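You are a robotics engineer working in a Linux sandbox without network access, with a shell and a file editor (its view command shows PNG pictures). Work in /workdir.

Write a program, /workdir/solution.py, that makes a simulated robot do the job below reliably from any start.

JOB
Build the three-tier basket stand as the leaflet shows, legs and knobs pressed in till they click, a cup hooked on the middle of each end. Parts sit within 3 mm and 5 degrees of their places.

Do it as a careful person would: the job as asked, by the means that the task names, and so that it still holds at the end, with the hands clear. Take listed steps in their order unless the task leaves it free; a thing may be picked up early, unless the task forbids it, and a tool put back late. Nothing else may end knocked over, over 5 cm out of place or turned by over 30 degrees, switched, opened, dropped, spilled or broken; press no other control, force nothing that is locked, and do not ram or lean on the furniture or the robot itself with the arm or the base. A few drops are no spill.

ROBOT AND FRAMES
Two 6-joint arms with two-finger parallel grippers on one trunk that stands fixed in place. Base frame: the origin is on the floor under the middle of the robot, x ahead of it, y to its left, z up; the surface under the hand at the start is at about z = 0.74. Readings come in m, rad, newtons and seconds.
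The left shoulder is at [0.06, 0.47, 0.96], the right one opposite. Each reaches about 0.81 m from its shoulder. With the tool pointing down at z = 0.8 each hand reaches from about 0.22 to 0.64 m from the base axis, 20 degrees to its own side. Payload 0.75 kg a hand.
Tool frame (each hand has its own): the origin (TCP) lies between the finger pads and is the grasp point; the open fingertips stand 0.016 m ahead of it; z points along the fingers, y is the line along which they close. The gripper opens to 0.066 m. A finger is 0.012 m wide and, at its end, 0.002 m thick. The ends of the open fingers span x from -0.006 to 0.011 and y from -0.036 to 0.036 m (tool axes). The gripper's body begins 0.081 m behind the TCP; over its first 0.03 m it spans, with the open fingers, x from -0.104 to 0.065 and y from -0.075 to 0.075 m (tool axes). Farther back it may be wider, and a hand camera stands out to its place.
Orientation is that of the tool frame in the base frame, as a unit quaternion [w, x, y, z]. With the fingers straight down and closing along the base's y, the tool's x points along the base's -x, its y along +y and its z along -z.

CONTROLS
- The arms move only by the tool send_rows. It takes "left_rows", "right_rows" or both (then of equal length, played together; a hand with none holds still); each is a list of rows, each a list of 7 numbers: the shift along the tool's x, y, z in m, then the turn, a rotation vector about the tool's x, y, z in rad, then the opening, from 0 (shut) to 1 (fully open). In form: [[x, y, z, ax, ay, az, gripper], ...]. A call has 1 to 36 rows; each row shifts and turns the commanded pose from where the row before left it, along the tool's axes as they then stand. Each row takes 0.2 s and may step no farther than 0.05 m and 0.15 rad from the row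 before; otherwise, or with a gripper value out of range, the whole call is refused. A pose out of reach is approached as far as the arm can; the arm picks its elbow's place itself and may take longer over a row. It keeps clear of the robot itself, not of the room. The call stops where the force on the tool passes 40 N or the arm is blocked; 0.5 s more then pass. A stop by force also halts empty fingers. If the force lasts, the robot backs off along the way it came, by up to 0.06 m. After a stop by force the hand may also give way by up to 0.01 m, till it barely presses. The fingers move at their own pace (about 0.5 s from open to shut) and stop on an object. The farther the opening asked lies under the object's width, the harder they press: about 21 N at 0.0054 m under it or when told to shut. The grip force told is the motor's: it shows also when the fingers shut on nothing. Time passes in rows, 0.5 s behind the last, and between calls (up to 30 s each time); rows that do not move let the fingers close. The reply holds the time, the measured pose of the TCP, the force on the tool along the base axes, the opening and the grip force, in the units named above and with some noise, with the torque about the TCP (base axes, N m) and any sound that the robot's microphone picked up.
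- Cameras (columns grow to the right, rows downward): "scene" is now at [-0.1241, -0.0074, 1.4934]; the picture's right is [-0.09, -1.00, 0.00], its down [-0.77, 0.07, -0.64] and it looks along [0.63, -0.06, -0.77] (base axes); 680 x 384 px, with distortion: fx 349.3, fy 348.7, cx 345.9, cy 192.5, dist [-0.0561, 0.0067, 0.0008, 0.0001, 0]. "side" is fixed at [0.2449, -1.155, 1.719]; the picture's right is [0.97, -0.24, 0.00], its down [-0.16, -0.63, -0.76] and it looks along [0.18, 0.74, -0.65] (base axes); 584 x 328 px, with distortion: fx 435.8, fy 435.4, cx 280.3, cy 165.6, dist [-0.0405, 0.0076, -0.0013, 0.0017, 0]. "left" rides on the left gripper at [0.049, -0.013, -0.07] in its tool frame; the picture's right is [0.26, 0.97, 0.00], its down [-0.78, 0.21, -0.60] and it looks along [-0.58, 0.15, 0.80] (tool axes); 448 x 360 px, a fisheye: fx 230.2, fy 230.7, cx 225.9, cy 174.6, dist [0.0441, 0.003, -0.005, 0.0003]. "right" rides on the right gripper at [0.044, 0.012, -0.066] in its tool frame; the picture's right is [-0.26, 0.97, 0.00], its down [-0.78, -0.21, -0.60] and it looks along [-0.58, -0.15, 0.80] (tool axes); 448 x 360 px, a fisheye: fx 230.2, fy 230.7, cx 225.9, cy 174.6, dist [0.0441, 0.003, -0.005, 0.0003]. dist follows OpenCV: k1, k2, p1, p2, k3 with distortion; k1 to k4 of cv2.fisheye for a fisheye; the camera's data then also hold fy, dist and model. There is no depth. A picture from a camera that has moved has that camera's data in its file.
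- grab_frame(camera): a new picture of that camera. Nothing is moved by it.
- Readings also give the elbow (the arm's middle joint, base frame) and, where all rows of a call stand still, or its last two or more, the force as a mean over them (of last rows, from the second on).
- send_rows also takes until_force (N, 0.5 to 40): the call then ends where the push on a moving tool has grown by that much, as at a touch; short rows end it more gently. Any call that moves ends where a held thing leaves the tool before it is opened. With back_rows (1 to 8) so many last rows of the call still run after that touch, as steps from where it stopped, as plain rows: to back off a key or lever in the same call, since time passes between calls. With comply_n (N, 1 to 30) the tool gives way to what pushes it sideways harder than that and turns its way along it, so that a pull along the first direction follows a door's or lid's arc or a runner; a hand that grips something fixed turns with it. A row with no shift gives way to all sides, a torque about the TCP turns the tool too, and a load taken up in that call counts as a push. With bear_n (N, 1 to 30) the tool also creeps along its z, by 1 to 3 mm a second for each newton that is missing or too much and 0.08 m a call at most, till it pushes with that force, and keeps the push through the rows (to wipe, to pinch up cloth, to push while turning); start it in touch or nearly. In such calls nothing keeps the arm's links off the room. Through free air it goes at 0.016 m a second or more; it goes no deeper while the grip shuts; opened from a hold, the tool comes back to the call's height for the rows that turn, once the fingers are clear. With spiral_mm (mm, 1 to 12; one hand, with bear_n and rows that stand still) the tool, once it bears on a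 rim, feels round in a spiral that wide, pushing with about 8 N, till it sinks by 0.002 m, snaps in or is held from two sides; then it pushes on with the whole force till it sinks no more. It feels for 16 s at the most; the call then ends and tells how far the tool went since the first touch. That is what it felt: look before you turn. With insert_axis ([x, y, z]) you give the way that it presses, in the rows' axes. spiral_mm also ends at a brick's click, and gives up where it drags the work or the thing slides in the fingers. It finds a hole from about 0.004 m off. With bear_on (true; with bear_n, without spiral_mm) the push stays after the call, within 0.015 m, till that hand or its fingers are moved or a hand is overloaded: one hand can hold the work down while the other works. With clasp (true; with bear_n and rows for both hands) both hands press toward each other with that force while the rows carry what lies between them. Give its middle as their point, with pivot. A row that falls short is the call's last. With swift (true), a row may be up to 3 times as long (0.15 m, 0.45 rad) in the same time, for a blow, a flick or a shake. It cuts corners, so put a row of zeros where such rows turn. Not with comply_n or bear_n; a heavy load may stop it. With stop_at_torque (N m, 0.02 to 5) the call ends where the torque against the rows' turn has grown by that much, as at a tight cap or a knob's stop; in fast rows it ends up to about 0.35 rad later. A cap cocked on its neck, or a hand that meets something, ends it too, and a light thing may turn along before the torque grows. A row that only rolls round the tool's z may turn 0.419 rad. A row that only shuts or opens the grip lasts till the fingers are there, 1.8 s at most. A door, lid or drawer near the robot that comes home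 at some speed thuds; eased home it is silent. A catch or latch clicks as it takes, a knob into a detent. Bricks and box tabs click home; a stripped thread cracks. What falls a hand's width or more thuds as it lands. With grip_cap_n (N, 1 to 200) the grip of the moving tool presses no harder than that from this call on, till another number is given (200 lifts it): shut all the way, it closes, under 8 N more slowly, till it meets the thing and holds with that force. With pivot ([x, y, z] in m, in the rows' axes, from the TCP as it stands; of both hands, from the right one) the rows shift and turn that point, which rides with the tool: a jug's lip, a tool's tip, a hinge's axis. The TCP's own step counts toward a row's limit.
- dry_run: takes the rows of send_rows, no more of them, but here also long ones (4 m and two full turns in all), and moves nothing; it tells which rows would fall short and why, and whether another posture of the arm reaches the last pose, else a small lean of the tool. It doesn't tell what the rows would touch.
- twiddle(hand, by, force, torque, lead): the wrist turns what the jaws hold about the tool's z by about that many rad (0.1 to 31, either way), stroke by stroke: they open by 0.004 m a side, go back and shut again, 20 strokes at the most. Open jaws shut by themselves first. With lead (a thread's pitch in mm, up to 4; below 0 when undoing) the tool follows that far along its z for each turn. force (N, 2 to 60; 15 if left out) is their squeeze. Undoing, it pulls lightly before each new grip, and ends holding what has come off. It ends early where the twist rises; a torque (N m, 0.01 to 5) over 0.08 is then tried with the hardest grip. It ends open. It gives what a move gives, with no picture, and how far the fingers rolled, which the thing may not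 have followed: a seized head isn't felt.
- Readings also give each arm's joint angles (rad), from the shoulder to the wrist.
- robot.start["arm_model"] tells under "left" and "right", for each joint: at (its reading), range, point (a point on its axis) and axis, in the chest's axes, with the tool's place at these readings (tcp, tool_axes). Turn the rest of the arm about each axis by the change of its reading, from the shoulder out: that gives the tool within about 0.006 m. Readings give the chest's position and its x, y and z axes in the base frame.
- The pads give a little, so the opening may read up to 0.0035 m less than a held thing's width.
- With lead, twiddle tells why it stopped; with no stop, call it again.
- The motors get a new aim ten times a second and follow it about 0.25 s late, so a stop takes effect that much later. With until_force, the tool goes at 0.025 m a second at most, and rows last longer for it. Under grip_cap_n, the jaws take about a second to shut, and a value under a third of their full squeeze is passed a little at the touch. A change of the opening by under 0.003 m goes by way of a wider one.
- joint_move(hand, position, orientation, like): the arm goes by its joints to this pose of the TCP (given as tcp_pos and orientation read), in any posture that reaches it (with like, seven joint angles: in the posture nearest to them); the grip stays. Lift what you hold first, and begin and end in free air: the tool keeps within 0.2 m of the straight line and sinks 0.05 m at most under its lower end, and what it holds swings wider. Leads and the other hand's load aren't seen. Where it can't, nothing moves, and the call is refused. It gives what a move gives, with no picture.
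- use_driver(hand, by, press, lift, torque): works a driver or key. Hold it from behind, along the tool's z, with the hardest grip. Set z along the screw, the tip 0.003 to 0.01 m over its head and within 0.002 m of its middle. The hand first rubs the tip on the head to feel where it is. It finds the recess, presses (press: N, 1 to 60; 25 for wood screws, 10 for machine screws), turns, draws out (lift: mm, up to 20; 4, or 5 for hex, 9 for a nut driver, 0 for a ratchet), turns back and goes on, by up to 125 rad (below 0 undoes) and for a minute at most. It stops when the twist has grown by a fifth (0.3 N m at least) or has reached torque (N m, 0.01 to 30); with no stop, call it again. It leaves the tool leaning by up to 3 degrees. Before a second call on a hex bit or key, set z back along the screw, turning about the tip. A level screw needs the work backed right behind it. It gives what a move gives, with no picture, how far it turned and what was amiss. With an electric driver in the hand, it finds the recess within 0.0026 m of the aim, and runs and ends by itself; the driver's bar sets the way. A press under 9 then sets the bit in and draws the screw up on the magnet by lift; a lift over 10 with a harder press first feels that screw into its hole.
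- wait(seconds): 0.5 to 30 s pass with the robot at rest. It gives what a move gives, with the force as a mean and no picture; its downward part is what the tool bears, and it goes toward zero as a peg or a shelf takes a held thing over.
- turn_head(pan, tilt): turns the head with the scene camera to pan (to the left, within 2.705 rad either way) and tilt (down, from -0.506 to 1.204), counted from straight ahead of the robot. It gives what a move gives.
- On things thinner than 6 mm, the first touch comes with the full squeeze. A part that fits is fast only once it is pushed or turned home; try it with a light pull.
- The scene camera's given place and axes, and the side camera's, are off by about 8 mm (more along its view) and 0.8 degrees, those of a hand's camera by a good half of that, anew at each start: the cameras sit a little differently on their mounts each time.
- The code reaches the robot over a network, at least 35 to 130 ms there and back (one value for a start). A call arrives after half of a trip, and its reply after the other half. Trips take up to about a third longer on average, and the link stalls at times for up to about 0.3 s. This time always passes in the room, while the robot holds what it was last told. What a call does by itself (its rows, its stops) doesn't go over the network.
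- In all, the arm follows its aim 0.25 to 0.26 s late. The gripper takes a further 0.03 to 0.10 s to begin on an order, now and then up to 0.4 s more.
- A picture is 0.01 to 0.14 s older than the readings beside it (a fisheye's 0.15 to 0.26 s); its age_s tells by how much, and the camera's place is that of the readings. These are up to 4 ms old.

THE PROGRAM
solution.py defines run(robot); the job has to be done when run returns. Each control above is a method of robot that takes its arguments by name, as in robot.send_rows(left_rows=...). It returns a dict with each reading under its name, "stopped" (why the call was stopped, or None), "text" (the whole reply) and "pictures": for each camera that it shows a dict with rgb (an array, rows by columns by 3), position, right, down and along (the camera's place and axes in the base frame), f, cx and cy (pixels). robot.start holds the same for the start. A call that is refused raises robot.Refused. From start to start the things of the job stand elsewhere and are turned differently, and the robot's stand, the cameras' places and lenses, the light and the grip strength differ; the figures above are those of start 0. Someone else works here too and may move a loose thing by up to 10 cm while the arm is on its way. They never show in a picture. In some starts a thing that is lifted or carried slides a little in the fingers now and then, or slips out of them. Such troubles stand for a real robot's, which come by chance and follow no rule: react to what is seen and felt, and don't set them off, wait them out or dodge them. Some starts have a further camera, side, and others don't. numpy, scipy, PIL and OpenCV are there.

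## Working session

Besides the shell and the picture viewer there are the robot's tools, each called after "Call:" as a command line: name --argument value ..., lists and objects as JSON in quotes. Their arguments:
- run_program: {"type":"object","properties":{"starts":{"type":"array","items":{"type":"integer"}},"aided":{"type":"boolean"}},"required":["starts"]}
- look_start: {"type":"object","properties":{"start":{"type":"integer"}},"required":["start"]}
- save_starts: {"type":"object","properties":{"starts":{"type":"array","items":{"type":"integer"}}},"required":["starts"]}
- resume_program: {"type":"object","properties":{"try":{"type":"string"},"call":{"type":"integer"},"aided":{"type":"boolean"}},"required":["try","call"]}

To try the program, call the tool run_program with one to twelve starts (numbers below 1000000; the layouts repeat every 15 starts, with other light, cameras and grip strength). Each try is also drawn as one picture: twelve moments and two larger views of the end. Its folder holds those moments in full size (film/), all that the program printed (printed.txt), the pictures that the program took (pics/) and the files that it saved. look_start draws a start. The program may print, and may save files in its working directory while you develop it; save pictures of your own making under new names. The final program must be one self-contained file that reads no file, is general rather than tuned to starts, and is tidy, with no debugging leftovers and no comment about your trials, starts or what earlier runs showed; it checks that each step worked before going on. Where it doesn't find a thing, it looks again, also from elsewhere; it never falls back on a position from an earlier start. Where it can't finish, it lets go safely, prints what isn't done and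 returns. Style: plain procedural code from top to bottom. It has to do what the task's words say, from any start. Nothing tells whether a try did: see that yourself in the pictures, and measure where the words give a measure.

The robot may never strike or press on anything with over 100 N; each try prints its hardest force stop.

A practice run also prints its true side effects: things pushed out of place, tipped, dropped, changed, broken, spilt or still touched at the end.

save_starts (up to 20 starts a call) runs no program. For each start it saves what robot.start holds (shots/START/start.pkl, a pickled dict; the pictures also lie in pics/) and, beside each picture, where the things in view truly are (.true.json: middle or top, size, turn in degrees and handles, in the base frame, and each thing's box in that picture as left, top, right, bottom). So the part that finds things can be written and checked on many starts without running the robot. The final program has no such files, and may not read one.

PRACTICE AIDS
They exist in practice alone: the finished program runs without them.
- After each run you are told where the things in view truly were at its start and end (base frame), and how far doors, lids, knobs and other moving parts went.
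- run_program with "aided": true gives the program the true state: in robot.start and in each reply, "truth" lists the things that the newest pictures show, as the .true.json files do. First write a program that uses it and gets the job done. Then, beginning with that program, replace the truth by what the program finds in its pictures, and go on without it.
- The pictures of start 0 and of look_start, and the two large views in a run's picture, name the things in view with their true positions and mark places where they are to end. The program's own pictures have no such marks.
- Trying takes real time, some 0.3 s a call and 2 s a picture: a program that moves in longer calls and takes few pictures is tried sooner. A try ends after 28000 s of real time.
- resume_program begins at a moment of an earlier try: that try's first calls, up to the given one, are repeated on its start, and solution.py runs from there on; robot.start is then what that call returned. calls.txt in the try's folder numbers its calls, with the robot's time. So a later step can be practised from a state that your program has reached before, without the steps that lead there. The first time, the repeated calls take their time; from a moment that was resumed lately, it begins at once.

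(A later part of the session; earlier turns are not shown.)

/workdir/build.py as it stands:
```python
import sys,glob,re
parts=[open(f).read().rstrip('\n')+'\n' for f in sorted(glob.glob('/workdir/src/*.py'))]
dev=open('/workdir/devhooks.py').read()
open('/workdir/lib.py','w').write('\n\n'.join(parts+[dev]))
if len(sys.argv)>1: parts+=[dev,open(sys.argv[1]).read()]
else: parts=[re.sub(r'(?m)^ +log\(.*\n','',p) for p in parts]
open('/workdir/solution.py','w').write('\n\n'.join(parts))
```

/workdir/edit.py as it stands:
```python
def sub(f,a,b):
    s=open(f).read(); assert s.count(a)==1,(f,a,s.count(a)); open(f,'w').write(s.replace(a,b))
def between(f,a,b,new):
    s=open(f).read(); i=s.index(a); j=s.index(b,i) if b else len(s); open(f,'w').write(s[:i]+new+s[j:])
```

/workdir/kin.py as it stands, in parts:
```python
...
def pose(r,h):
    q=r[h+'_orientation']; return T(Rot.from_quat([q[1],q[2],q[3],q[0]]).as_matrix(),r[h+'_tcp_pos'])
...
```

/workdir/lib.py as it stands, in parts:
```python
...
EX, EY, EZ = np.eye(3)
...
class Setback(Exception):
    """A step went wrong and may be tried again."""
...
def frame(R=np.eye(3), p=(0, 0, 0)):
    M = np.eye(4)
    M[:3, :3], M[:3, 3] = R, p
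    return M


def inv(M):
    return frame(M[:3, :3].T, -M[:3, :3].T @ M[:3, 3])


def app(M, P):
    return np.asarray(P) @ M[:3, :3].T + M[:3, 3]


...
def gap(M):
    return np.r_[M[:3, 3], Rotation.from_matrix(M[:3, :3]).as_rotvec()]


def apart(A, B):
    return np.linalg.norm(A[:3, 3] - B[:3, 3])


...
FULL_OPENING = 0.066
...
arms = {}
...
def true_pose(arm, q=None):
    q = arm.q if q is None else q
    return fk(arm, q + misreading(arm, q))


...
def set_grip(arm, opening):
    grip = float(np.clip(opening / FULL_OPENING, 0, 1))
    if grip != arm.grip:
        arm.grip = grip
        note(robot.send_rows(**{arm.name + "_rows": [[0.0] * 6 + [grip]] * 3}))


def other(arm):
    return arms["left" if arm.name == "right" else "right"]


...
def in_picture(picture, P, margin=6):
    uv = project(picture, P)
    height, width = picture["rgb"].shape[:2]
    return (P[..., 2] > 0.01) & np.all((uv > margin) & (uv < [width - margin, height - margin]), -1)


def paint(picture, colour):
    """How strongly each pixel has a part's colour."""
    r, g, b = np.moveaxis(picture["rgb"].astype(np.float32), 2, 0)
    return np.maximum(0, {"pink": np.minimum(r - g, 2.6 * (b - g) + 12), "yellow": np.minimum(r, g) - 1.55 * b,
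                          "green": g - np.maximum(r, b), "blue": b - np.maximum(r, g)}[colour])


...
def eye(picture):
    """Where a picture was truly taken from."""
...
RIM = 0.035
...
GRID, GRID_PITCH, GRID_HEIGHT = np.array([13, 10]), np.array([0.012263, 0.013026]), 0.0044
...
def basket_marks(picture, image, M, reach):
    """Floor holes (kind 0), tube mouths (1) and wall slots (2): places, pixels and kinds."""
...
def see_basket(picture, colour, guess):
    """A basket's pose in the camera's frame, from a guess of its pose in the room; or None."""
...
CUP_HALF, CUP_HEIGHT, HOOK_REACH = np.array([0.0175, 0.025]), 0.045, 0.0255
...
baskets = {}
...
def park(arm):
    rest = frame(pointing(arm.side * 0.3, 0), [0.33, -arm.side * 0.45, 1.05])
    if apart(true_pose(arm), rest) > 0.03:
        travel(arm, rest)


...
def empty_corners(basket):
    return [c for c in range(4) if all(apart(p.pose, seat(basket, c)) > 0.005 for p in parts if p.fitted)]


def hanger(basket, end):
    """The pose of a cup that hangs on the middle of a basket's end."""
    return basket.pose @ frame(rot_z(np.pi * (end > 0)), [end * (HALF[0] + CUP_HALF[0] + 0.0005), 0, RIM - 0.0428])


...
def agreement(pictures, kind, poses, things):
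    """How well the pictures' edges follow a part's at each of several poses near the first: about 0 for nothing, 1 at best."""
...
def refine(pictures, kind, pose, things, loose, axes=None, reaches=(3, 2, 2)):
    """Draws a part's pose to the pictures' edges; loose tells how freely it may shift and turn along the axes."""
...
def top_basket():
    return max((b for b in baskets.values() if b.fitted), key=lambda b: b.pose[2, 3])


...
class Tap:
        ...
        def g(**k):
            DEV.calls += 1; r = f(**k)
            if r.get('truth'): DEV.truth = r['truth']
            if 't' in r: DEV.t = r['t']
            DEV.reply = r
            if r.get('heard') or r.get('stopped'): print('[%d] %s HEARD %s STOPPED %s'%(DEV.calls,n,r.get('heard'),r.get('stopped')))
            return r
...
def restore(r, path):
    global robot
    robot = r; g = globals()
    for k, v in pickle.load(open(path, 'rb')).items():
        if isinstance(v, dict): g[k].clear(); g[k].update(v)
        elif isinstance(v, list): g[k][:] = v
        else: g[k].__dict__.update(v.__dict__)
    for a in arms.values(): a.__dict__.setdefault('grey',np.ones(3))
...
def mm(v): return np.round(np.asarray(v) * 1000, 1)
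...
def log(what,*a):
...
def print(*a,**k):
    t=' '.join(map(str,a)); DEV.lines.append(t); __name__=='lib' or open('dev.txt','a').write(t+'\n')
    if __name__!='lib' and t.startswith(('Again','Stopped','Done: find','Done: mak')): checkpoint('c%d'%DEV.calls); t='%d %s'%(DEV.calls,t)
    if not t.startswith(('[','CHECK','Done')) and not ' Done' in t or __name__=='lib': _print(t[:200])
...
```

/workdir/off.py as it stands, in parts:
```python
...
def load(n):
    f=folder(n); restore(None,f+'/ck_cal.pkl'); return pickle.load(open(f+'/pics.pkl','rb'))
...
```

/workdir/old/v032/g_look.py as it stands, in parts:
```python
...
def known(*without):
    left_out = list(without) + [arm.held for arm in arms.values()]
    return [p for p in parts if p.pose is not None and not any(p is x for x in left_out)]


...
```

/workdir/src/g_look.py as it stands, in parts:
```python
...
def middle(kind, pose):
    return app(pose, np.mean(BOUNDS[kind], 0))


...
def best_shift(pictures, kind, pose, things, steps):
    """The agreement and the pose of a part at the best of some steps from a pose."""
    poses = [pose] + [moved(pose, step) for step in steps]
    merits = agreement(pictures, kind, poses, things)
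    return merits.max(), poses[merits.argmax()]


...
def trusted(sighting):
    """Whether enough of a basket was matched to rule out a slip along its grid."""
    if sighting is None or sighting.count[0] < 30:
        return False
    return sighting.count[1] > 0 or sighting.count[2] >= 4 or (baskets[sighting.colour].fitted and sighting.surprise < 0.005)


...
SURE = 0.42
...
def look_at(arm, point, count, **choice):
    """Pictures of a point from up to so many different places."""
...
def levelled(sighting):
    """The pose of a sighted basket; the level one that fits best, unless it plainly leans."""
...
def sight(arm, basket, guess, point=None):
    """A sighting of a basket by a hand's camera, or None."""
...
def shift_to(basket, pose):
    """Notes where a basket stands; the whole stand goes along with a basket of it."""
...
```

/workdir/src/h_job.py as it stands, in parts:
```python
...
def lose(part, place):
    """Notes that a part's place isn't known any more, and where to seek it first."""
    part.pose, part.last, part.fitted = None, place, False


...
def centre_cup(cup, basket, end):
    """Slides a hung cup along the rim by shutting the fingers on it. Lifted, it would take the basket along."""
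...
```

```bash
cd /workdir; sed -n '/^HALF/,/^def see_basket/p' src/c_vision.py | head -150
```

```text
HALF = np.array([0.1005, 0.0705])
TUBES = np.array([[a * 0.091, b * 0.061, RIM] for a in (-1, 1) for b in (-1, 1)])
GRID, GRID_PITCH, GRID_HEIGHT = np.array([13, 10]), np.array([0.012263, 0.013026]), 0.0044
WALL = np.array([0.0986, 0.0686])
SLOT_ROWS = [(s * WALL[0] * EX + 0.0177 * EZ + np.outer(np.arange(8) - 3.5, 0.01102 * EY), EY) for s in (-1, 1)] + \
            [(s * WALL[1] * EY + 0.0177 * EZ + np.outer(np.arange(13) - 6, 0.01137 * EX), EX) for s in (-1, 1)]
PATCH_STEP = 0.0006


def patch_grid(w, h):
    return np.meshgrid(np.arange(-w, w + 1) * PATCH_STEP, np.arange(-h, h + 1) * PATCH_STEP)


def stencil(w, h, distance):
    image = np.clip(distance(*patch_grid(w, h)) / PATCH_STEP + 0.5, 0, 1)
    return cv2.GaussianBlur(image.astype(np.float32), (0, 0), 1.1)


HOLE_STENCIL = stencil(10, 10, lambda x, y: np.maximum(abs(x), abs(y)) - 0.0031)
SLOT_STENCIL = stencil(9, 22, lambda x, y: np.maximum(abs(x) - 0.0027, abs(y) - 0.009))
TUBE_STENCIL = stencil(15, 15, lambda x, y: np.hypot(x, y) - 0.006)
TUBE_MASK = (np.hypot(*patch_grid(15, 15)) < 0.0085).astype(np.float32)


def floor_holes(extra=0):
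    cells = np.mgrid[-extra:GRID[0] + extra, -extra:GRID[1] + extra].reshape(2, -1).T
    return cells, np.c_[(cells - (GRID - 1) / 2) * GRID_PITCH, np.full(len(cells), GRID_HEIGHT)]


def match(picture, image, M, centres, e1, e2, template, reach, mask=None, slant=0.3):
    """Seeks a flat mark near each centre; gives the numbers of those found and their pixels."""
    view = unit(inv(M)[:3, 3] - centres)
    tried = np.flatnonzero(in_picture(picture, app(M, centres)) & (abs(view @ np.cross(e1, e2)) > slant))
    if not len(tried):
        return tried, np.zeros((0, 2))
    x, y = patch_grid(template.shape[1] // 2 + reach, template.shape[0] // 2 + reach)
    spread = (x[..., None] * e1 + y[..., None] * e2) @ M[:3, :3].T
    patches = pixels(image, project(picture, app(M, centres[tried])[:, None, None] + spread))
    score = cv2.matchTemplate(patches.reshape(-1, x.shape[1]), template, cv2.TM_CCOEFF_NORMED, mask=mask)
    k = 2 * reach + 1
    score = np.pad(np.nan_to_num(score, posinf=0, neginf=0), ((0, template.shape[0] - 1), (0, 0)))
    score = score.reshape(len(tried), -1, k)[:, :k]
    m = np.arange(len(tried))
    j, i = np.unravel_index(score.reshape(len(tried), -1).argmax(1), (k, k))
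    good = (np.minimum(i, j) > 0) & (np.maximum(i, j) < k - 1) & (score[m, j, i] > 0.72) & (patches.std((1, 2)) > 2.5)
    m, i, j = m[good], i[good], j[good]
    a = i - reach + parabola_top(score[m, j, i - 1], score[m, j, i], score[m, j, i + 1])
    b = j - reach + parabola_top(score[m, j - 1, i], score[m, j, i], score[m, j + 1, i])
    found = centres[tried[m]] + PATCH_STEP * (a[:, None] * e1 + b[:, None] * e2)
    return tried[m], project(picture, app(M, found))


def basket_marks(picture, image, M, reach):
    """Floor holes (kind 0), tube mouths (1) and wall slots (2): places, pixels and kinds."""
    sets = [(floor_holes()[1], EX, EY, HOLE_STENCIL, reach, None, 0.3), (TUBES, EX, EY, TUBE_STENCIL, reach + 1, TUBE_MASK, 0.3)]
    sets += [(centres, along, EZ, SLOT_STENCIL, reach, None, 0.5) for centres, along in SLOT_ROWS]
    found = [match(picture, image, M, *s) for s in sets]
    return (np.vstack([s[0][i] for s, (i, _) in zip(sets, found)]), np.vstack([uv for _, uv in found]),
            np.concatenate([np.full(len(i), min(n, 2)) for n, (i, _) in enumerate(found)]))


def pose_from_marks(picture, M, P, uv, sigma, soft=2.5, loose=(0.03,) * 3 + (0.1,) * 3):
    x, cov, r = fit(lambda x: ((project(picture, app(M @ shift(x), P)) - uv) / sigma).ravel(), np.zeros(6), loose, soft=soft)
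    return M @ shift(x), cov, np.hypot(*r.reshape(-1, 2).T) < 3


def lock_on(picture, image, guess):
    """From a rough pose: grows a match of the floor's grid, then finds where the grid begins."""
    cells, holes = floor_holes(4)
    seeds = []
    for phase in itertools.product((0, 0.5), repeat=2):
        trial = guess @ frame(p=[*(phase * GRID_PITCH), 0])
        found = holes[match(picture, image, trial, holes, EX, EY, HOLE_STENCIL, 7)[0]]
        if len(found) >= 8:
            company = (np.linalg.norm(found[:, None] - found, axis=2) < 0.02).sum(1)
            merit = company - 10 * np.linalg.norm(found - found.mean(0), axis=1)
            seeds.append((merit.max(), trial, found[merit.argmax()]))
    if not seeds:
        return None
    _, M, seed = max(seeds, key=lambda s: s[0])
    for radius in (0.02, 0.035, 0.06, 0.2):
        near = np.flatnonzero(np.linalg.norm(holes - seed, axis=1) < radius)
        i, uv = match(picture, image, M, holes[near], EX, EY, HOLE_STENCIL, 7 if radius < 0.05 else 5)
        if len(i) < 4:
            return None
        M, _, good = pose_from_marks(picture, M, holes[near[i]], uv, 0.35, soft=7)
    got = cells[near[i[good]]]
    shifts = np.mgrid[-4:5, -4:5].reshape(2, -1).T
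    votes = np.array([np.all((got >= d) & (got < d + GRID), 1).sum() for d in shifts])
    trials = []
    for d, vote in zip(shifts, votes):
        if vote >= votes.max() - 2:
            trial = M @ frame(p=[*(d * GRID_PITCH), 0])
            kind = basket_marks(picture, image, trial, 3)[2]
            doubt = 4 * np.tanh((apart(trial, guess) / 0.012) ** 2)
            trials.append((vote + 6 * (kind == 1).sum() + 0.5 * (kind == 2).sum() - doubt, trial))
    return max(trials, key=lambda t: t[0])[1]


def see_basket(picture, colour, guess):
```

```bash
cd /workdir; cat > t8.py <<'EOF'
from off import *
import re,collections
T=collections.defaultdict(list);F=collections.Counter()
for n in range(51,63)[int(sys.argv[1])::2]:
    f='runs/050_start%d/'%n; pics=pickle.load(open(f+'pics.pkl','rb')); ck=[(int(c),k) for k,c in re.findall(r'CHECKPOINT (\S+) call (\d+)',open(f+'dev.txt').read())]
    last=None
    for p in pics:
        if p['call']<ck[0][0]: continue
        k=max(c for c in ck if c[0]<=p['call'])[1]
        if k!=last: restore(None,f+'ck_%s.pkl'%k); last=k
        b=top_basket()
        if not in_picture(p,app(inv(eye(p))@b.pose,[[0,0,0.]]))[0]: continue
        s=see_basket(p,b.colour,b.pose)
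        if s is None or s.count[0]<30: continue
        if s.surprise>.006: print(n,p['call'],k,b.colour,s.count,mm(gap(inv(b.pose)@eye(p)@s.pose))[:3]); continue
        stage='cups' if b.colour=='green' and not empty_corners(b) else 'other'
        T[stage].append(4*s.count[1]+s.count[2]); image=paint(p,b.colour)
        for d in itertools.product((-2,-1,0,1,2),repeat=2):
            if any(d):
                kind=basket_marks(p,image,s.pose@frame(p=[*(d*GRID_PITCH),0]),3)[2]; F[(int((kind==1).sum()),int((kind==2).sum())//2*2)]+=1
for k,v in T.items(): print(k,len(v),np.percentile(v,[5,15,30,50,75]))
print(sorted(F.items()))
EOF
python3 t8.py 0 > tmp/m1.txt & python3 t8.py 1; wait; cat tmp/m1.txt
```

```text
54 397 leg8 yellow [32, 0, 3] [ 3.2 -2.1 -4.8]
60 480 knob1 green [109, 2, 16] [-2.   5.6 -0.6]
other 168 [ 0.   4.   8.  11.  15.2]
cups 51 [ 1.   2.5  5.   8.  14. ]
[((0, 0), 5009), ((0, 2), 63), ((0, 4), 29), ((0, 6), 35), ((0, 8), 36), ((0, 10), 39), ((0, 12), 44), ((1, 0), 1)]
51 596 c596 green [84, 1, 0] [ 24.9 -13.3  -0.3]
57 146 leg2 pink [94, 1, 6] [11.4 10.2  0.4]
other 160 [ 0.  4.  7. 11. 16.]
cups 51 [ 2.   3.   7.   9.  14.5]
[((0, 0), 4816), ((0, 2), 56), ((0, 4), 37), ((0, 6), 33), ((0, 8), 46), ((0, 10), 43), ((0, 12), 32), ((0, 16), 1)]
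```

```bash
cd /workdir; sed -n '/^\[10[0-9]\]/,/^\[148\]/p' runs/050_start57/dev.txt | grep -v "lineup" | cut -c1-110 | head -50
```

```text
[101] relocate leg 0.69 [-0.8 -2.2  0.3  0.   0.  -0. ]
[107] advance [-0.5 -0.5  0.2] F[-7.  1.  2.]
[108] advance [-0.3  0.  -0.1] F[-7. -0.  0.]
[109] advance [0.5 0.1 0.5] F[-8.  1.  1.]
[110] advance [-0.5 -0.7  0.5] F[-7.  0.  1.]
[111] grip 14.2 [-0.8 -1.  -0.6]
[113] load leg 0.61 [-1.9  0.5  1.  -0.3 -0.4  0.6]
[117] load leg 0.63 [ 1.1  0.5 -0.4 -0.6  0.4  0.8]
[123] advance [-0.3 -0.6 -1.1] F[-1.  1.  2.]
[124] advance [0.3 0.1 1.1] F[-5. -0.  2.]
[125] advance [0.6 0.4 3.4] F[-7. -1.  5.]
[126] advance [2.  0.2 5.6] F[-1.  0.  5.]
[127] stir [-3.4  1.4 -7.6] F[-2. -0.  2.]
[128] advance [-1.  -0.3  0.4] F[-2.  0.  1.]
[129] advance [-1.3  0.1  0.5] F[-7. -1.  5.]
[129] enter [-1.4 -0.7  2.5] F[-5.  -5.6  4.6] set()
[130] send_rows HEARD snap STOPPED None
[130] press [ 0.6  0.7 -1. ] F[-2.2 -2.8  6.7] {'snap'}
CHECKPOINT leg2 call 133 t 232.3 cpu 49
[133] done leg
[133] plan leg at [ 562.4 -300.7  751.3] right cost 0.45 tilt 0.2
[135] relocate leg 0.72 [-0.3 -1.1 -0.3  0.   0.   0. ]
[138] advance [ 0.4 -1.9  0.4] F[-3. -1.  0.]
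[139] advance [ 1.7 -0.3  1.5] F[-0.  0.  1.]
[140] advance [ 0.2 -0.5  0.9] F[-1.  1.  2.]
[141] advance [ 1.4 -0.4  0.2] F[-0.  0.  0.]
[142] grip 14.6 [-0.6 -1.6  0.3]
[144] load leg 0.64 [-1.9  1.3 -0.2 -0.8  0.8  0.3]
[148] load leg 0.70 [-0.8  1.2 -0.6 -1.   1.2  0.3]
```

```bash
cd /workdir; cat > tmp/e7.py <<'EOF'
from edit import *
between('src/g_look.py','def sight(arm, basket, guess, point=None):','def shift_to(','''def sight(arm, basket, guess, point=None):
    """A sighting of a basket by a hand's camera, or None. Looks twice if the stand seems to have jumped."""
    doubtful = None
    for picture in look_at(arm, middle("basket", guess) if point is None else point, 3):
        sighting = see_basket(picture, basket.colour, guess)
        if trusted(sighting):
            if doubtful is not None or not basket.fitted or sighting.surprise < 0.008:
                return sighting
            doubtful = sighting
    return doubtful


''')
between('src/h_job.py','def see_hung(cup, basket, end):','def centre_cup(','''def beside_middle(sighting, cup, basket, end):
    """How far beside its place a cup hangs, measured against the basket in the same picture. None if it doesn't show there."""
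    pictures, place, things = [dict(sighting.picture, eye=basket.pose @ inv(sighting.pose))], hanger(basket, end), known(cup)
    pose = best_shift(pictures, "cup", place, things, np.outer(np.arange(-20, 21) * 0.001, place[:3, 1]))[1]
    pose = refine(pictures, "cup", pose, things, [0.0005, 0.003, 0.001, 0.002, 0.005, 0.002], place @ frame(p=[HOOK_REACH, 0, CUP_HEIGHT]))
    score = agreement(pictures, "cup", [pose], things)[0]
    log("hung", pictures, basket, place, pose, score)
    return (inv(place) @ pose)[1, 3] if score > SURE else None


def see_hung(cup, basket, end):
    """How far a cup hangs beside the middle of a basket's end, from as many views as it takes for two to agree."""
    point, sightings, offsets = app(basket.pose, [end * 0.08, 0, RIM]), [], []
    for arm in sorted(arms.values(), key=lambda a: np.linalg.norm(true_pose(a)[:3, 3] - point)):
        park(other(arm))
        set_grip(arm, FULL_OPENING)
        for picture in look_at(arm, point, 5, square_to=0.5 * basket.pose[:3, 1], flattest=0.75):
            sighting = see_basket(picture, basket.colour, basket.pose)
            if trusted(sighting):
                sightings.append(sighting)
                offsets += [off for off in [beside_middle(sighting, cup, basket, end)] if off is not None]
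            if np.diff(sorted(offsets)).min(initial=1) < 0.002:
                break
        if offsets:
            break
    if not sightings:
        raise Setback("the %s can't be made out" % basket.name)
    shift_to(basket, levelled(min(sightings, key=lambda s: s.surprise)))
    if not offsets:
        lose(cup, hanger(basket, end))
        raise Setback("the cup doesn't hang on the basket")
    off = np.median(offsets)
    cup.pose = hanger(basket, end) @ frame(p=off * EY)
    return off


''')
EOF
PYTHONPATH=. python3 tmp/e7.py; python3 build.py; cat > t8.py <<'EOF'
from off import *
import re
lib.log=lambda *a:None
for f in sorted(glob.glob('runs/050_start*')+glob.glob('runs/034_start*')):
    t=open(f+'/dev.txt').read(); H=re.findall(r'\[(\d+)\] hung \d (\S+) \[([^\]]*)\](?: true \[([^\]]*)\])?',t); ck=[(int(c),k) for k,c in re.findall(r'CHECKPOINT (\S+) call (\d+)',t)]
    if not H: continue
    pics=pickle.load(open(f+'/pics.pkl','rb')); o=[]
    for c,sc,d,tr in H:
        c=int(c); k=min(x for x in ck if x[0]>=c)[1]; restore(None,f+'/ck_%s.pkl'%k); g=baskets['green']; P=[p for p in pics if p['call']<=c][-2:]
        end=min((-1,1),key=lambda e:apart(hanger(g,e),eye(P[-1]))); cup=min([p for p in parts if p.kind=='cup'],key=lambda p:0 if p.pose is None else apart(p.pose,hanger(g,end)))
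        r=[beside_middle(s,cup,g,end) for s in [see_basket(p,'green',g.pose) for p in P] if trusted(s)]
        o.append('%s|%s|%s'%(','.join('-' if x is None else '%.1f'%(1000*x) for x in r),d.split()[1],tr.split()[1] if tr else ''))
    print(f[-11:],'  '.join(o))
EOF
python3 t8.py
```

```text
034_start27 -0.1,1.0|-0.1|0.  -0.3,-0.5|-0.4|-0.
034_start29 1.5,2.0|1.5|2.  0.9,1.7|0.9|1.  -1.2|-0.3|1.
034_start30 1.7,3.1|1.7|2.  1.5,2.2|1.5|1.  -0.8,-0.8|-0.9|0.
034_start31 -1.7,-1.0|-1.7|-2.  2.2,3.5|2.2|2.  -1.1,0.1|-1.1|-1.  -2.6|-0.9|-2.
034_start33 0.8,1.3|0.9|0.  0.7,-1.3|0.7|1.
034_start34 2.0|1.4|1.  -0.2,-0.2|-0.2|0.
034_start35 1.1,1.3|1.2|1.  -2.6,-3.1|-2.8|-3.  -1.0,-1.3|-1.1|-1.
034_start36 0.5,-0.5|0.|-1.  0.5,0.9|0.6|2.
034_start37 -0.1,0.5|0.1|-1.  -1.3,-2.7|-1.6|-2.  -0.9,-0.9|-1.|-1.
034_start38 0.2|-0.6|-1.  -1.0,-1.8|-1.4|-2.
050_start51 0.3,-0.3|-0.1|  -0.1,-|-0.2|
050_start52 2.9,3.1|2.9|  0.6,1.0|0.7|  -2.0|-1.3|  -2.0|-1.|
050_start53 4.2|3.9|  2.1|1.3|  -1.8|-0.8|
050_start54 -,-|0.1|  -0.5,-2.7|-0.4|
050_start55 1.2|1.9|  -1.5|-0.7|  1.4|0.3|
050_start56 -0.4,1.3|-0.4|  -0.7,-0.6|-0.7|
050_start57 1.4|1.1|  -0.6,-1.6|-1.1|
050_start58 4.0,4.1|4.|  0.6,0.7|0.6|  -1.3|-0.1|
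050_start59 2.0,2.6|2.1|  0.8,1.5|0.8|  -1.3,-2.1|-1.3|  -1.3,-1.9|-1.3|
050_start60 -0.3|-1.5|  0.7|-0.3|  -2.1|-0.6|
050_start61 0.4,1.6|0.4|  -1.3|-0.1|
050_start62 -1.9|-0.7|  0.4,2.0|0.4|
```

```bash
cd /workdir; cat > tmp/e8.py <<'EOF'
from edit import *
between('src/h_job.py','def beside_middle(','def centre_cup(','''def beside_middle(pictures, cup, place):
    """How well pictures show a cup hanging about at a place, and how far beside it."""
    things = known(cup)
    pose = best_shift(pictures, "cup", place, things, np.outer(np.arange(-20, 21) * 0.001, place[:3, 1]))[1]
    pose = refine(pictures, "cup", pose, things, [0.0005, 0.003, 0.001, 0.002, 0.005, 0.002], place @ frame(p=[HOOK_REACH, 0, CUP_HEIGHT]))
    log("hung", pictures, None, place, pose, agreement(pictures, "cup", [pose], things)[0])
    return agreement(pictures, "cup", [pose], things)[0], (inv(place) @ pose)[1, 3]


def see_hung(cup, basket, end):
    """How far a cup hangs beside the middle of a basket's end, measured against the basket in two pictures that agree."""
    point, sightings, shown, agreeing = app(basket.pose, [end * 0.08, 0, RIM]), [], [], []
    for arm in sorted(arms.values(), key=lambda a: np.linalg.norm(true_pose(a)[:3, 3] - point)):
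        park(other(arm))
        set_grip(arm, FULL_OPENING)
        for picture in look_at(arm, point, 5, square_to=0.5 * basket.pose[:3, 1], flattest=0.75):
            sighting = see_basket(picture, basket.colour, basket.pose)
            if trusted(sighting):
                sightings.append(sighting)
                picture = dict(picture, eye=basket.pose @ inv(sighting.pose))
                score, off = beside_middle([picture], cup, hanger(basket, end))
                if score > SURE:
                    shown.append((picture, off))
                    agreeing = [earlier for earlier, its_off in shown if abs(its_off - off) < 0.003]
            if len(agreeing) > 1:
                break
        if agreeing:
            break
    if not sightings:
        raise Setback("the %s can't be made out" % basket.name)
    if not agreeing:
        lose(cup, hanger(basket, end))
        raise Setback("the cup doesn't hang on the basket")
    off = beside_middle(agreeing, cup, hanger(basket, end))[1]
    cup.pose = hanger(basket, end) @ frame(p=off * EY)
    shift_to(basket, levelled(min(sightings, key=lambda s: s.surprise)))
    return off


''')
EOF
PYTHONPATH=. python3 tmp/e8.py; python3 build.py; cat src/d_calib.py; sed -n '1,/^HALF/p' src/c_vision.py; sed -n '/^def see_basket/,$p' src/c_vision.py | tail -n +14
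```

```text
# ---------------------------------------------------------------- calibration

FINGER_OUTLINE = np.array([[0.01405, 0.04446, -0.012], [0.00883, 0.03342, 0.01368],
                           [-0.00108, 0.033, 0.01273], [-0.01778, 0.03749, -0.035]])
TABLE_HEIGHT, MAT_THICKNESS = 0.74, 0.009


def finger_edges():
    points, directions = [], []
    for s in (-1, 1):
        corners = FINGER_OUTLINE * [1, s, 1]
        for a, b, n in zip(corners, corners[1:], (8, 4, 14)):
            points.append(np.linspace(a, b, n + 2)[1:-1])
            directions.append(np.tile(s * unit(b - a), (n, 1)))
    return np.vstack(points), np.vstack(directions)


def find_mount(arm, pictures):
    """Finds where the camera sits on the hand, from the outline of the open fingers."""
    image = np.mean([p["rgb"].mean(2) for p in pictures], 0).astype(np.float32)
    P, D = finger_edges()
    stated = arm.stated_mount
    n = edge_normals(arm.lens, inv(stated), P, D)[1]
    steps = np.mgrid[-28:29:1.5, -20:21:1.5, -28:29:1.5].reshape(3, -1).T / 1000
    uv = project(arm.lens, app(inv(stated), P[::2] - steps[:, None]))
    dark = np.clip(1.6 - cv2.GaussianBlur(image, (0, 0), 1) / (0.45 * np.percentile(image, 70)), 0, 1)
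    step = steps[(pixels(dark, uv - 3 * n[::2]) - pixels(dark, uv + 3 * n[::2])).sum(1).argmax()]
    x = np.r_[step, 0, 0, 0]

    def mount(x):
        return frame(stated[:3, :3] @ rot(x[3:]), stated[:3, 3] + x[:3])

    for reach in (7, 4, 2, 2):
        uv, n = edge_normals(arm.lens, inv(mount(x)), P, D)
        edge = uv + n * steepest(image, uv, n, reach)[0][:, None]
        x, cov, r = fit(lambda x: ((project(arm.lens, app(inv(mount(x)), P)) - edge) * n).sum(1) / (0.2 * reach),
                        x, [0.015] * 3 + [0.005] * 3)
    arm.mount = arm.finger_mount = mount(x)
    return np.median(np.abs(r)) < 1.5


def calibrate(sightings):
    """Fits the joints' misreadings, the cameras' mounts and the baskets' places to all sightings."""
    names = sorted({s.colour for s in sightings})
    first = {name: level(baskets[name].pose) for name in names}
    seen = []
    for s in sightings:
        arm, q = arms[s.picture["hand"]], s.picture["q"]
        noise = 2 * s.cov + np.diag([0.0004] * 3 + [0.0025] * 3) ** 2
        seen.append((arm, q, weight(arm, q), s, np.linalg.cholesky(np.linalg.inv(noise)).T))

    def unpack(x):
        for k, arm in enumerate(arms.values()):
            y = x[18 * k:18 * k + 18]
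            arm.offset, arm.flex, arm.mount = y[:6], y[6:12], arm.finger_mount @ shift(y[12:])
        for k, name in enumerate(names):
            dx, dy, turn = x[37 + 3 * k:40 + 3 * k]
            baskets[name].pose = frame(first[name][:3, :3] @ rot_z(turn),
                                       [*(first[name][:2, 3] + [dx, dy]), TABLE_HEIGHT + MAT_THICKNESS + x[36]])

    def residuals(x):
        unpack(x)
        return np.concatenate([scale @ gap(inv(fk(arm, q + arm.offset + arm.flex * load) @ arm.mount @ s.pose)
                                           @ baskets[s.colour].pose) for arm, q, load, s, scale in seen])

    loose = ([0.03, 0.015, 0.015, 0.05, 0.03, 0.05] + [1e-6, 0.0005, 0.0005, 0.005, 0.005, 1e-6]
             + [0.0004, 0.0004, 0.0008] + [0.004] * 3) * 2 + [0.004] + [0.05, 0.05, 0.3] * len(names)
    x = fit(residuals, np.zeros(len(loose)), loose, rounds=3, soft=60)[0]
    x, _, r = fit(residuals, x, loose, rounds=4)
    unpack(x)
    return np.linalg.norm(r.reshape(-1, 6), axis=1)
# ---------------------------------------------------------------- pictures

def project(lens, P):
    x, y, z = np.moveaxis(np.asarray(P, float), -1, 0)
    k = lens["dist"]
    if lens["model"] == "fisheye":
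        r = np.hypot(x, y) + 1e-12
        t = np.arctan2(r, z)
        t2 = t * t
        s = t * (1 + t2 * (k[0] + t2 * (k[1] + t2 * (k[2] + t2 * k[3])))) / r
        u, v = x * s, y * s
    else:
        a, b = x / z, y / z
        r2 = a * a + b * b
        s = 1 + r2 * (k[0] + r2 * (k[1] + r2 * k[4]))
        u = a * s + 2 * k[2] * a * b + k[3] * (r2 + 2 * a * a)
        v = b * s + k[2] * (r2 + 2 * b * b) + 2 * k[3] * a * b
    return np.stack([lens["f"] * u + lens["cx"], lens["fy"] * v + lens["cy"]], -1)


def rays(lens, uv):
    """Unit directions of pixels, in the camera's axes."""
    want = (np.asarray(uv, float) - [lens["cx"], lens["cy"]]) / [lens["f"], lens["fy"]]
    flat = want.copy()
    for _ in range(12):
        r = np.linalg.norm(flat, axis=-1, keepdims=True) + 1e-12
        if lens["model"] == "fisheye":
            D = np.concatenate([flat / r * np.sin(r), np.cos(r)], -1)
        else:
            D = np.concatenate([flat, np.ones_like(r)], -1)
        flat += want - (project(lens, D) - [lens["cx"], lens["cy"]]) / [lens["f"], lens["fy"]]
    return unit(D)


def pixels(image, uv):
    """The image's values at fractional pixels."""
    flat = np.asarray(uv, np.float32).reshape(-1, 2)
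    grid = np.pad(flat, ((0, -len(flat) % 256), (0, 0))).reshape(-1, 256, 2)
    out = cv2.remap(image, grid, None, cv2.INTER_LINEAR, borderMode=cv2.BORDER_REPLICATE)
    return out.reshape((-1,) + image.shape[2:])[:len(flat)].reshape(np.shape(uv)[:-1] + image.shape[2:])


def in_picture(picture, P, margin=6):
    uv = project(picture, P)
    height, width = picture["rgb"].shape[:2]
    return (P[..., 2] > 0.01) & np.all((uv > margin) & (uv < [width - margin, height - margin]), -1)


def paint(picture, colour):
    """How strongly each pixel has a part's colour."""
    r, g, b = np.moveaxis(picture["rgb"].astype(np.float32), 2, 0)
    return np.maximum(0, {"pink": np.minimum(r - g, 2.6 * (b - g) + 12), "yellow": np.minimum(r, g) - 1.55 * b,
                          "green": g - np.maximum(r, b), "blue": b - np.maximum(r, g)}[colour])


def grab(camera):
    return listen(robot.grab_frame(camera=camera))["pictures"][camera]


def balanced(picture, grey):
    """A picture without the colour cast that makes grey things look so."""
    return dict(picture, rgb=np.clip(picture["rgb"] * (grey.mean() / grey) + 0.5, 0, 255).astype(np.uint8))


def snap(arm):
    """A picture of the hand's camera, with the joint readings that belong to it."""
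    picture = balanced(grab(arm.name), arm.grey)
    picture.update(hand=arm.name, q=ik(arm, camera_frame(picture) @ inv(arm.stated_mount)), opening=arm.opening)
    return picture


def eye(picture):
    """Where a picture was truly taken from."""
    if "eye" in picture:
        return picture["eye"]
    if "hand" not in picture:
        return camera_frame(picture)
    arm = arms[picture["hand"]]
    return true_pose(arm, picture["q"]) @ arm.mount


def edge_normals(lens, M, P, D):
    """Pixels of edge points P that run along D, and the normals of the edges there."""
    uv = project(lens, app(M, P))
    along = unit(project(lens, app(M, P + D * 1e-4)) - uv)
    return uv, np.stack([-along[..., 1], along[..., 0]], -1)


def parabola_top(a, b, c):
    return np.clip(0.5 * (a - c) / (a - 2 * b + c - 1e-9), -1, 1)


def steepest(image, uv, n, reach):
    """How far along n the image rises most, and by how much."""
    s = np.arange(-reach - 1.5, reach + 1.6, 0.5)
    A = pixels(image, uv[:, None] + s[:, None] * n[:, None])
    rise = (A[:, 4:] - A[:, :-4] + A[:, 3:-1] - A[:, 1:-3]) / 3
    m, i = np.arange(len(uv)), rise[:, 1:-1].argmax(1) + 1
    return s[2:-2][i] + 0.5 * parabola_top(rise[m, i - 1], rise[m, i], rise[m, i + 1]), rise[m, i]


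# ---------------------------------------------------------------- seeing baskets

RIM = 0.035
HALF = np.array([0.1005, 0.0705])
```

```bash
cd /workdir; cat > unused.py <<'EOF'
import ast,re,collections
src=open('solution.py').read(); t=ast.parse(src)
loads=collections.Counter(n.id for n in ast.walk(t) if isinstance(n,ast.Name) and isinstance(n.ctx,ast.Load))
top=[n.name for n in t.body if isinstance(n,(ast.FunctionDef,ast.ClassDef))]+[x.id for n in t.body if isinstance(n,ast.Assign) for tg in n.targets for x in ast.walk(tg) if isinstance(x,ast.Name)]
print('unused top',[n for n in top if not loads[n]]); print('dups',[n for n,c in collections.Counter(top).items() if c>1])
import builtins
imports={a.asname or a.name for n in t.body if isinstance(n,(ast.Import,ast.ImportFrom)) for a in n.names}
for f in [n for n in t.body if isinstance(n,ast.FunctionDef)]:
    st={n.id for n in ast.walk(f) if isinstance(n,ast.Name) and isinstance(n.ctx,ast.Store)}|{a.arg for n in ast.walk(f) if isinstance(n,ast.arguments) for a in n.args+([n.vararg] if n.vararg else [])+([n.kwarg] if n.kwarg else [])}|{n.name for n in ast.walk(f) if isinstance(n,(ast.FunctionDef,ast.ExceptHandler)) and n is not f and n.name}
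    ld={n.id for n in ast.walk(f) if isinstance(n,ast.Name) and isinstance(n.ctx,ast.Load)}
    if st-ld-{'_'}: print(f.name,'unused local',st-ld-{'_'})
    if ld-st-set(top)-imports-set(dir(builtins)): print(f.name,'UNDEFINED',ld-st-set(top)-imports-set(dir(builtins)))
    if st&set(top): print(f.name,'shadows',st&set(top))
print('long lines',sum(len(l)>130 for l in src.split('\n')),'of',src.count('\n'), max(map(len,src.split('\n'))))
EOF
python3 unused.py; grep -n '"blue"' solution.py; grep -c "isn't where\|slipped" runs/040_start*/dev.txt runs/050_start*/dev.txt | tr '\n' ' ' | sed 's/runs\///g; s/\/dev.txt//g'
```

```text
unused top ['rays', 'run']
dups []
command_for shadows {'middle'}
learn_play shadows {'middle'}
advance shadows {'behind'}
set_grip shadows {'grip'}
begin shadows {'robot'}
steepest shadows {'reach'}
match shadows {'reach'}
basket_marks shadows {'reach'}
see_basket shadows {'reach'}
find_mount unused local {'cov'}
find_mount shadows {'reach'}
solid UNDEFINED {'hollow'}
nearest_edges shadows {'reach'}
refine shadows {'reach'}
spot_basket unused local {'count'}
chart_leaflet shadows {'line'}
level_steps shadows {'reach'}
floors_near shadows {'reach'}
grip shadows {'hold'}
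take shadows {'hold'}
pose_to_set shadows {'hold'}
stop_over shadows {'reach'}
nudges shadows {'behind'}
hand_over shadows {'hold'}
put_away shadows {'hold'}
clear_the_way shadows {'hold'}
run shadows {'robot'}
long lines 14 of 2198 149
444:                          "green": g - np.maximum(r, b), "blue": b - np.maximum(r, g)}[colour])
040_start39:0 040_start40:0 040_start41:0 040_start42:0 040_start43:1 040_start44:0 040_start45:1 040_start46:1 040_start47:0 040_start48:0 040_start49:0 040_start50:0 050_start51:0 050_start52:0 050_start53:0 050_start54:0 050_start55:0 050_start56:0 050_start57:0 050_start58:0 050_start59:0 050_start60:0 050_start61:0 050_start62:0 
```

```bash
cd /workdir && ls && wc -l src/* && cat build.py && cat edit.py && python3 unused.py
```

```text
__pycache__
an1.py
build.py
dev.py
devhooks.py
drop.py
dry.sh
edit.py
exp1.py
exp10.py
exp11.py
exp12.py
exp13.py
exp14.py
exp15.py
exp16.py
exp17.py
exp18.py
exp2.py
exp3.py
exp4.py
exp5.py
exp6.py
exp7.py
exp8.py
exp9.py
full.py
kin.py
lib.py
mont.py
off.py
old
pics
runs
shots
solution.py
src
start0
t1.py
t2.py
t3.py
t4.py
t5.py
t6.py
t7.py
t8.py
t9.py
t_bad.py
t_dry.py
t_fall.py
t_mc.py
t_survey.py
t_top.py
tmp
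unused.py
vis.py
   101 src/a_geometry.py
   291 src/b_arm.py
   216 src/c_vision.py
    71 src/d_calib.py
   308 src/e_plan.py
   139 src/f_small.py
   471 src/g_look.py
   616 src/h_job.py
  2213 total
import sys,glob,re
parts=[open(f).read().rstrip('\n')+'\n' for f in sorted(glob.glob('/workdir/src/*.py'))]
dev=open('/workdir/devhooks.py').read()
open('/workdir/lib.py','w').write('\n\n'.join(parts+[dev]))
if len(sys.argv)>1: parts+=[dev,open(sys.argv[1]).read()]
else: parts=[re.sub(r'(?m)^ +log\(.*\n','',p) for p in parts]
open('/workdir/solution.py','w').write('\n\n'.join(parts))
def sub(f,a,b):
    s=open(f).read(); assert s.count(a)==1,(f,a,s.count(a)); open(f,'w').write(s.replace(a,b))
def between(f,a,b,new):
    s=open(f).read(); i=s.index(a); j=s.index(b,i) if b else len(s); open(f,'w').write(s[:i]+new+s[j:])
unused top ['rays', 'run']
dups []
command_for shadows {'middle'}
learn_play shadows {'middle'}
advance shadows {'behind'}
set_grip shadows {'grip'}
begin shadows {'robot'}
steepest shadows {'reach'}
match shadows {'reach'}
basket_marks shadows {'reach'}
see_basket shadows {'reach'}
find_mount unused local {'cov'}
find_mount shadows {'reach'}
solid UNDEFINED {'hollow'}
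nearest_edges shadows {'reach'}
refine shadows {'reach'}
spot_basket unused local {'count'}
chart_leaflet shadows {'line'}
level_steps shadows {'reach'}
floors_near shadows {'reach'}
grip shadows {'hold'}
take shadows {'hold'}
pose_to_set shadows {'hold'}
stop_over shadows {'reach'}
nudges shadows {'behind'}
hand_over shadows {'hold'}
put_away shadows {'hold'}
clear_the_way shadows {'hold'}
run shadows {'robot'}
long lines 14 of 2198 149
```

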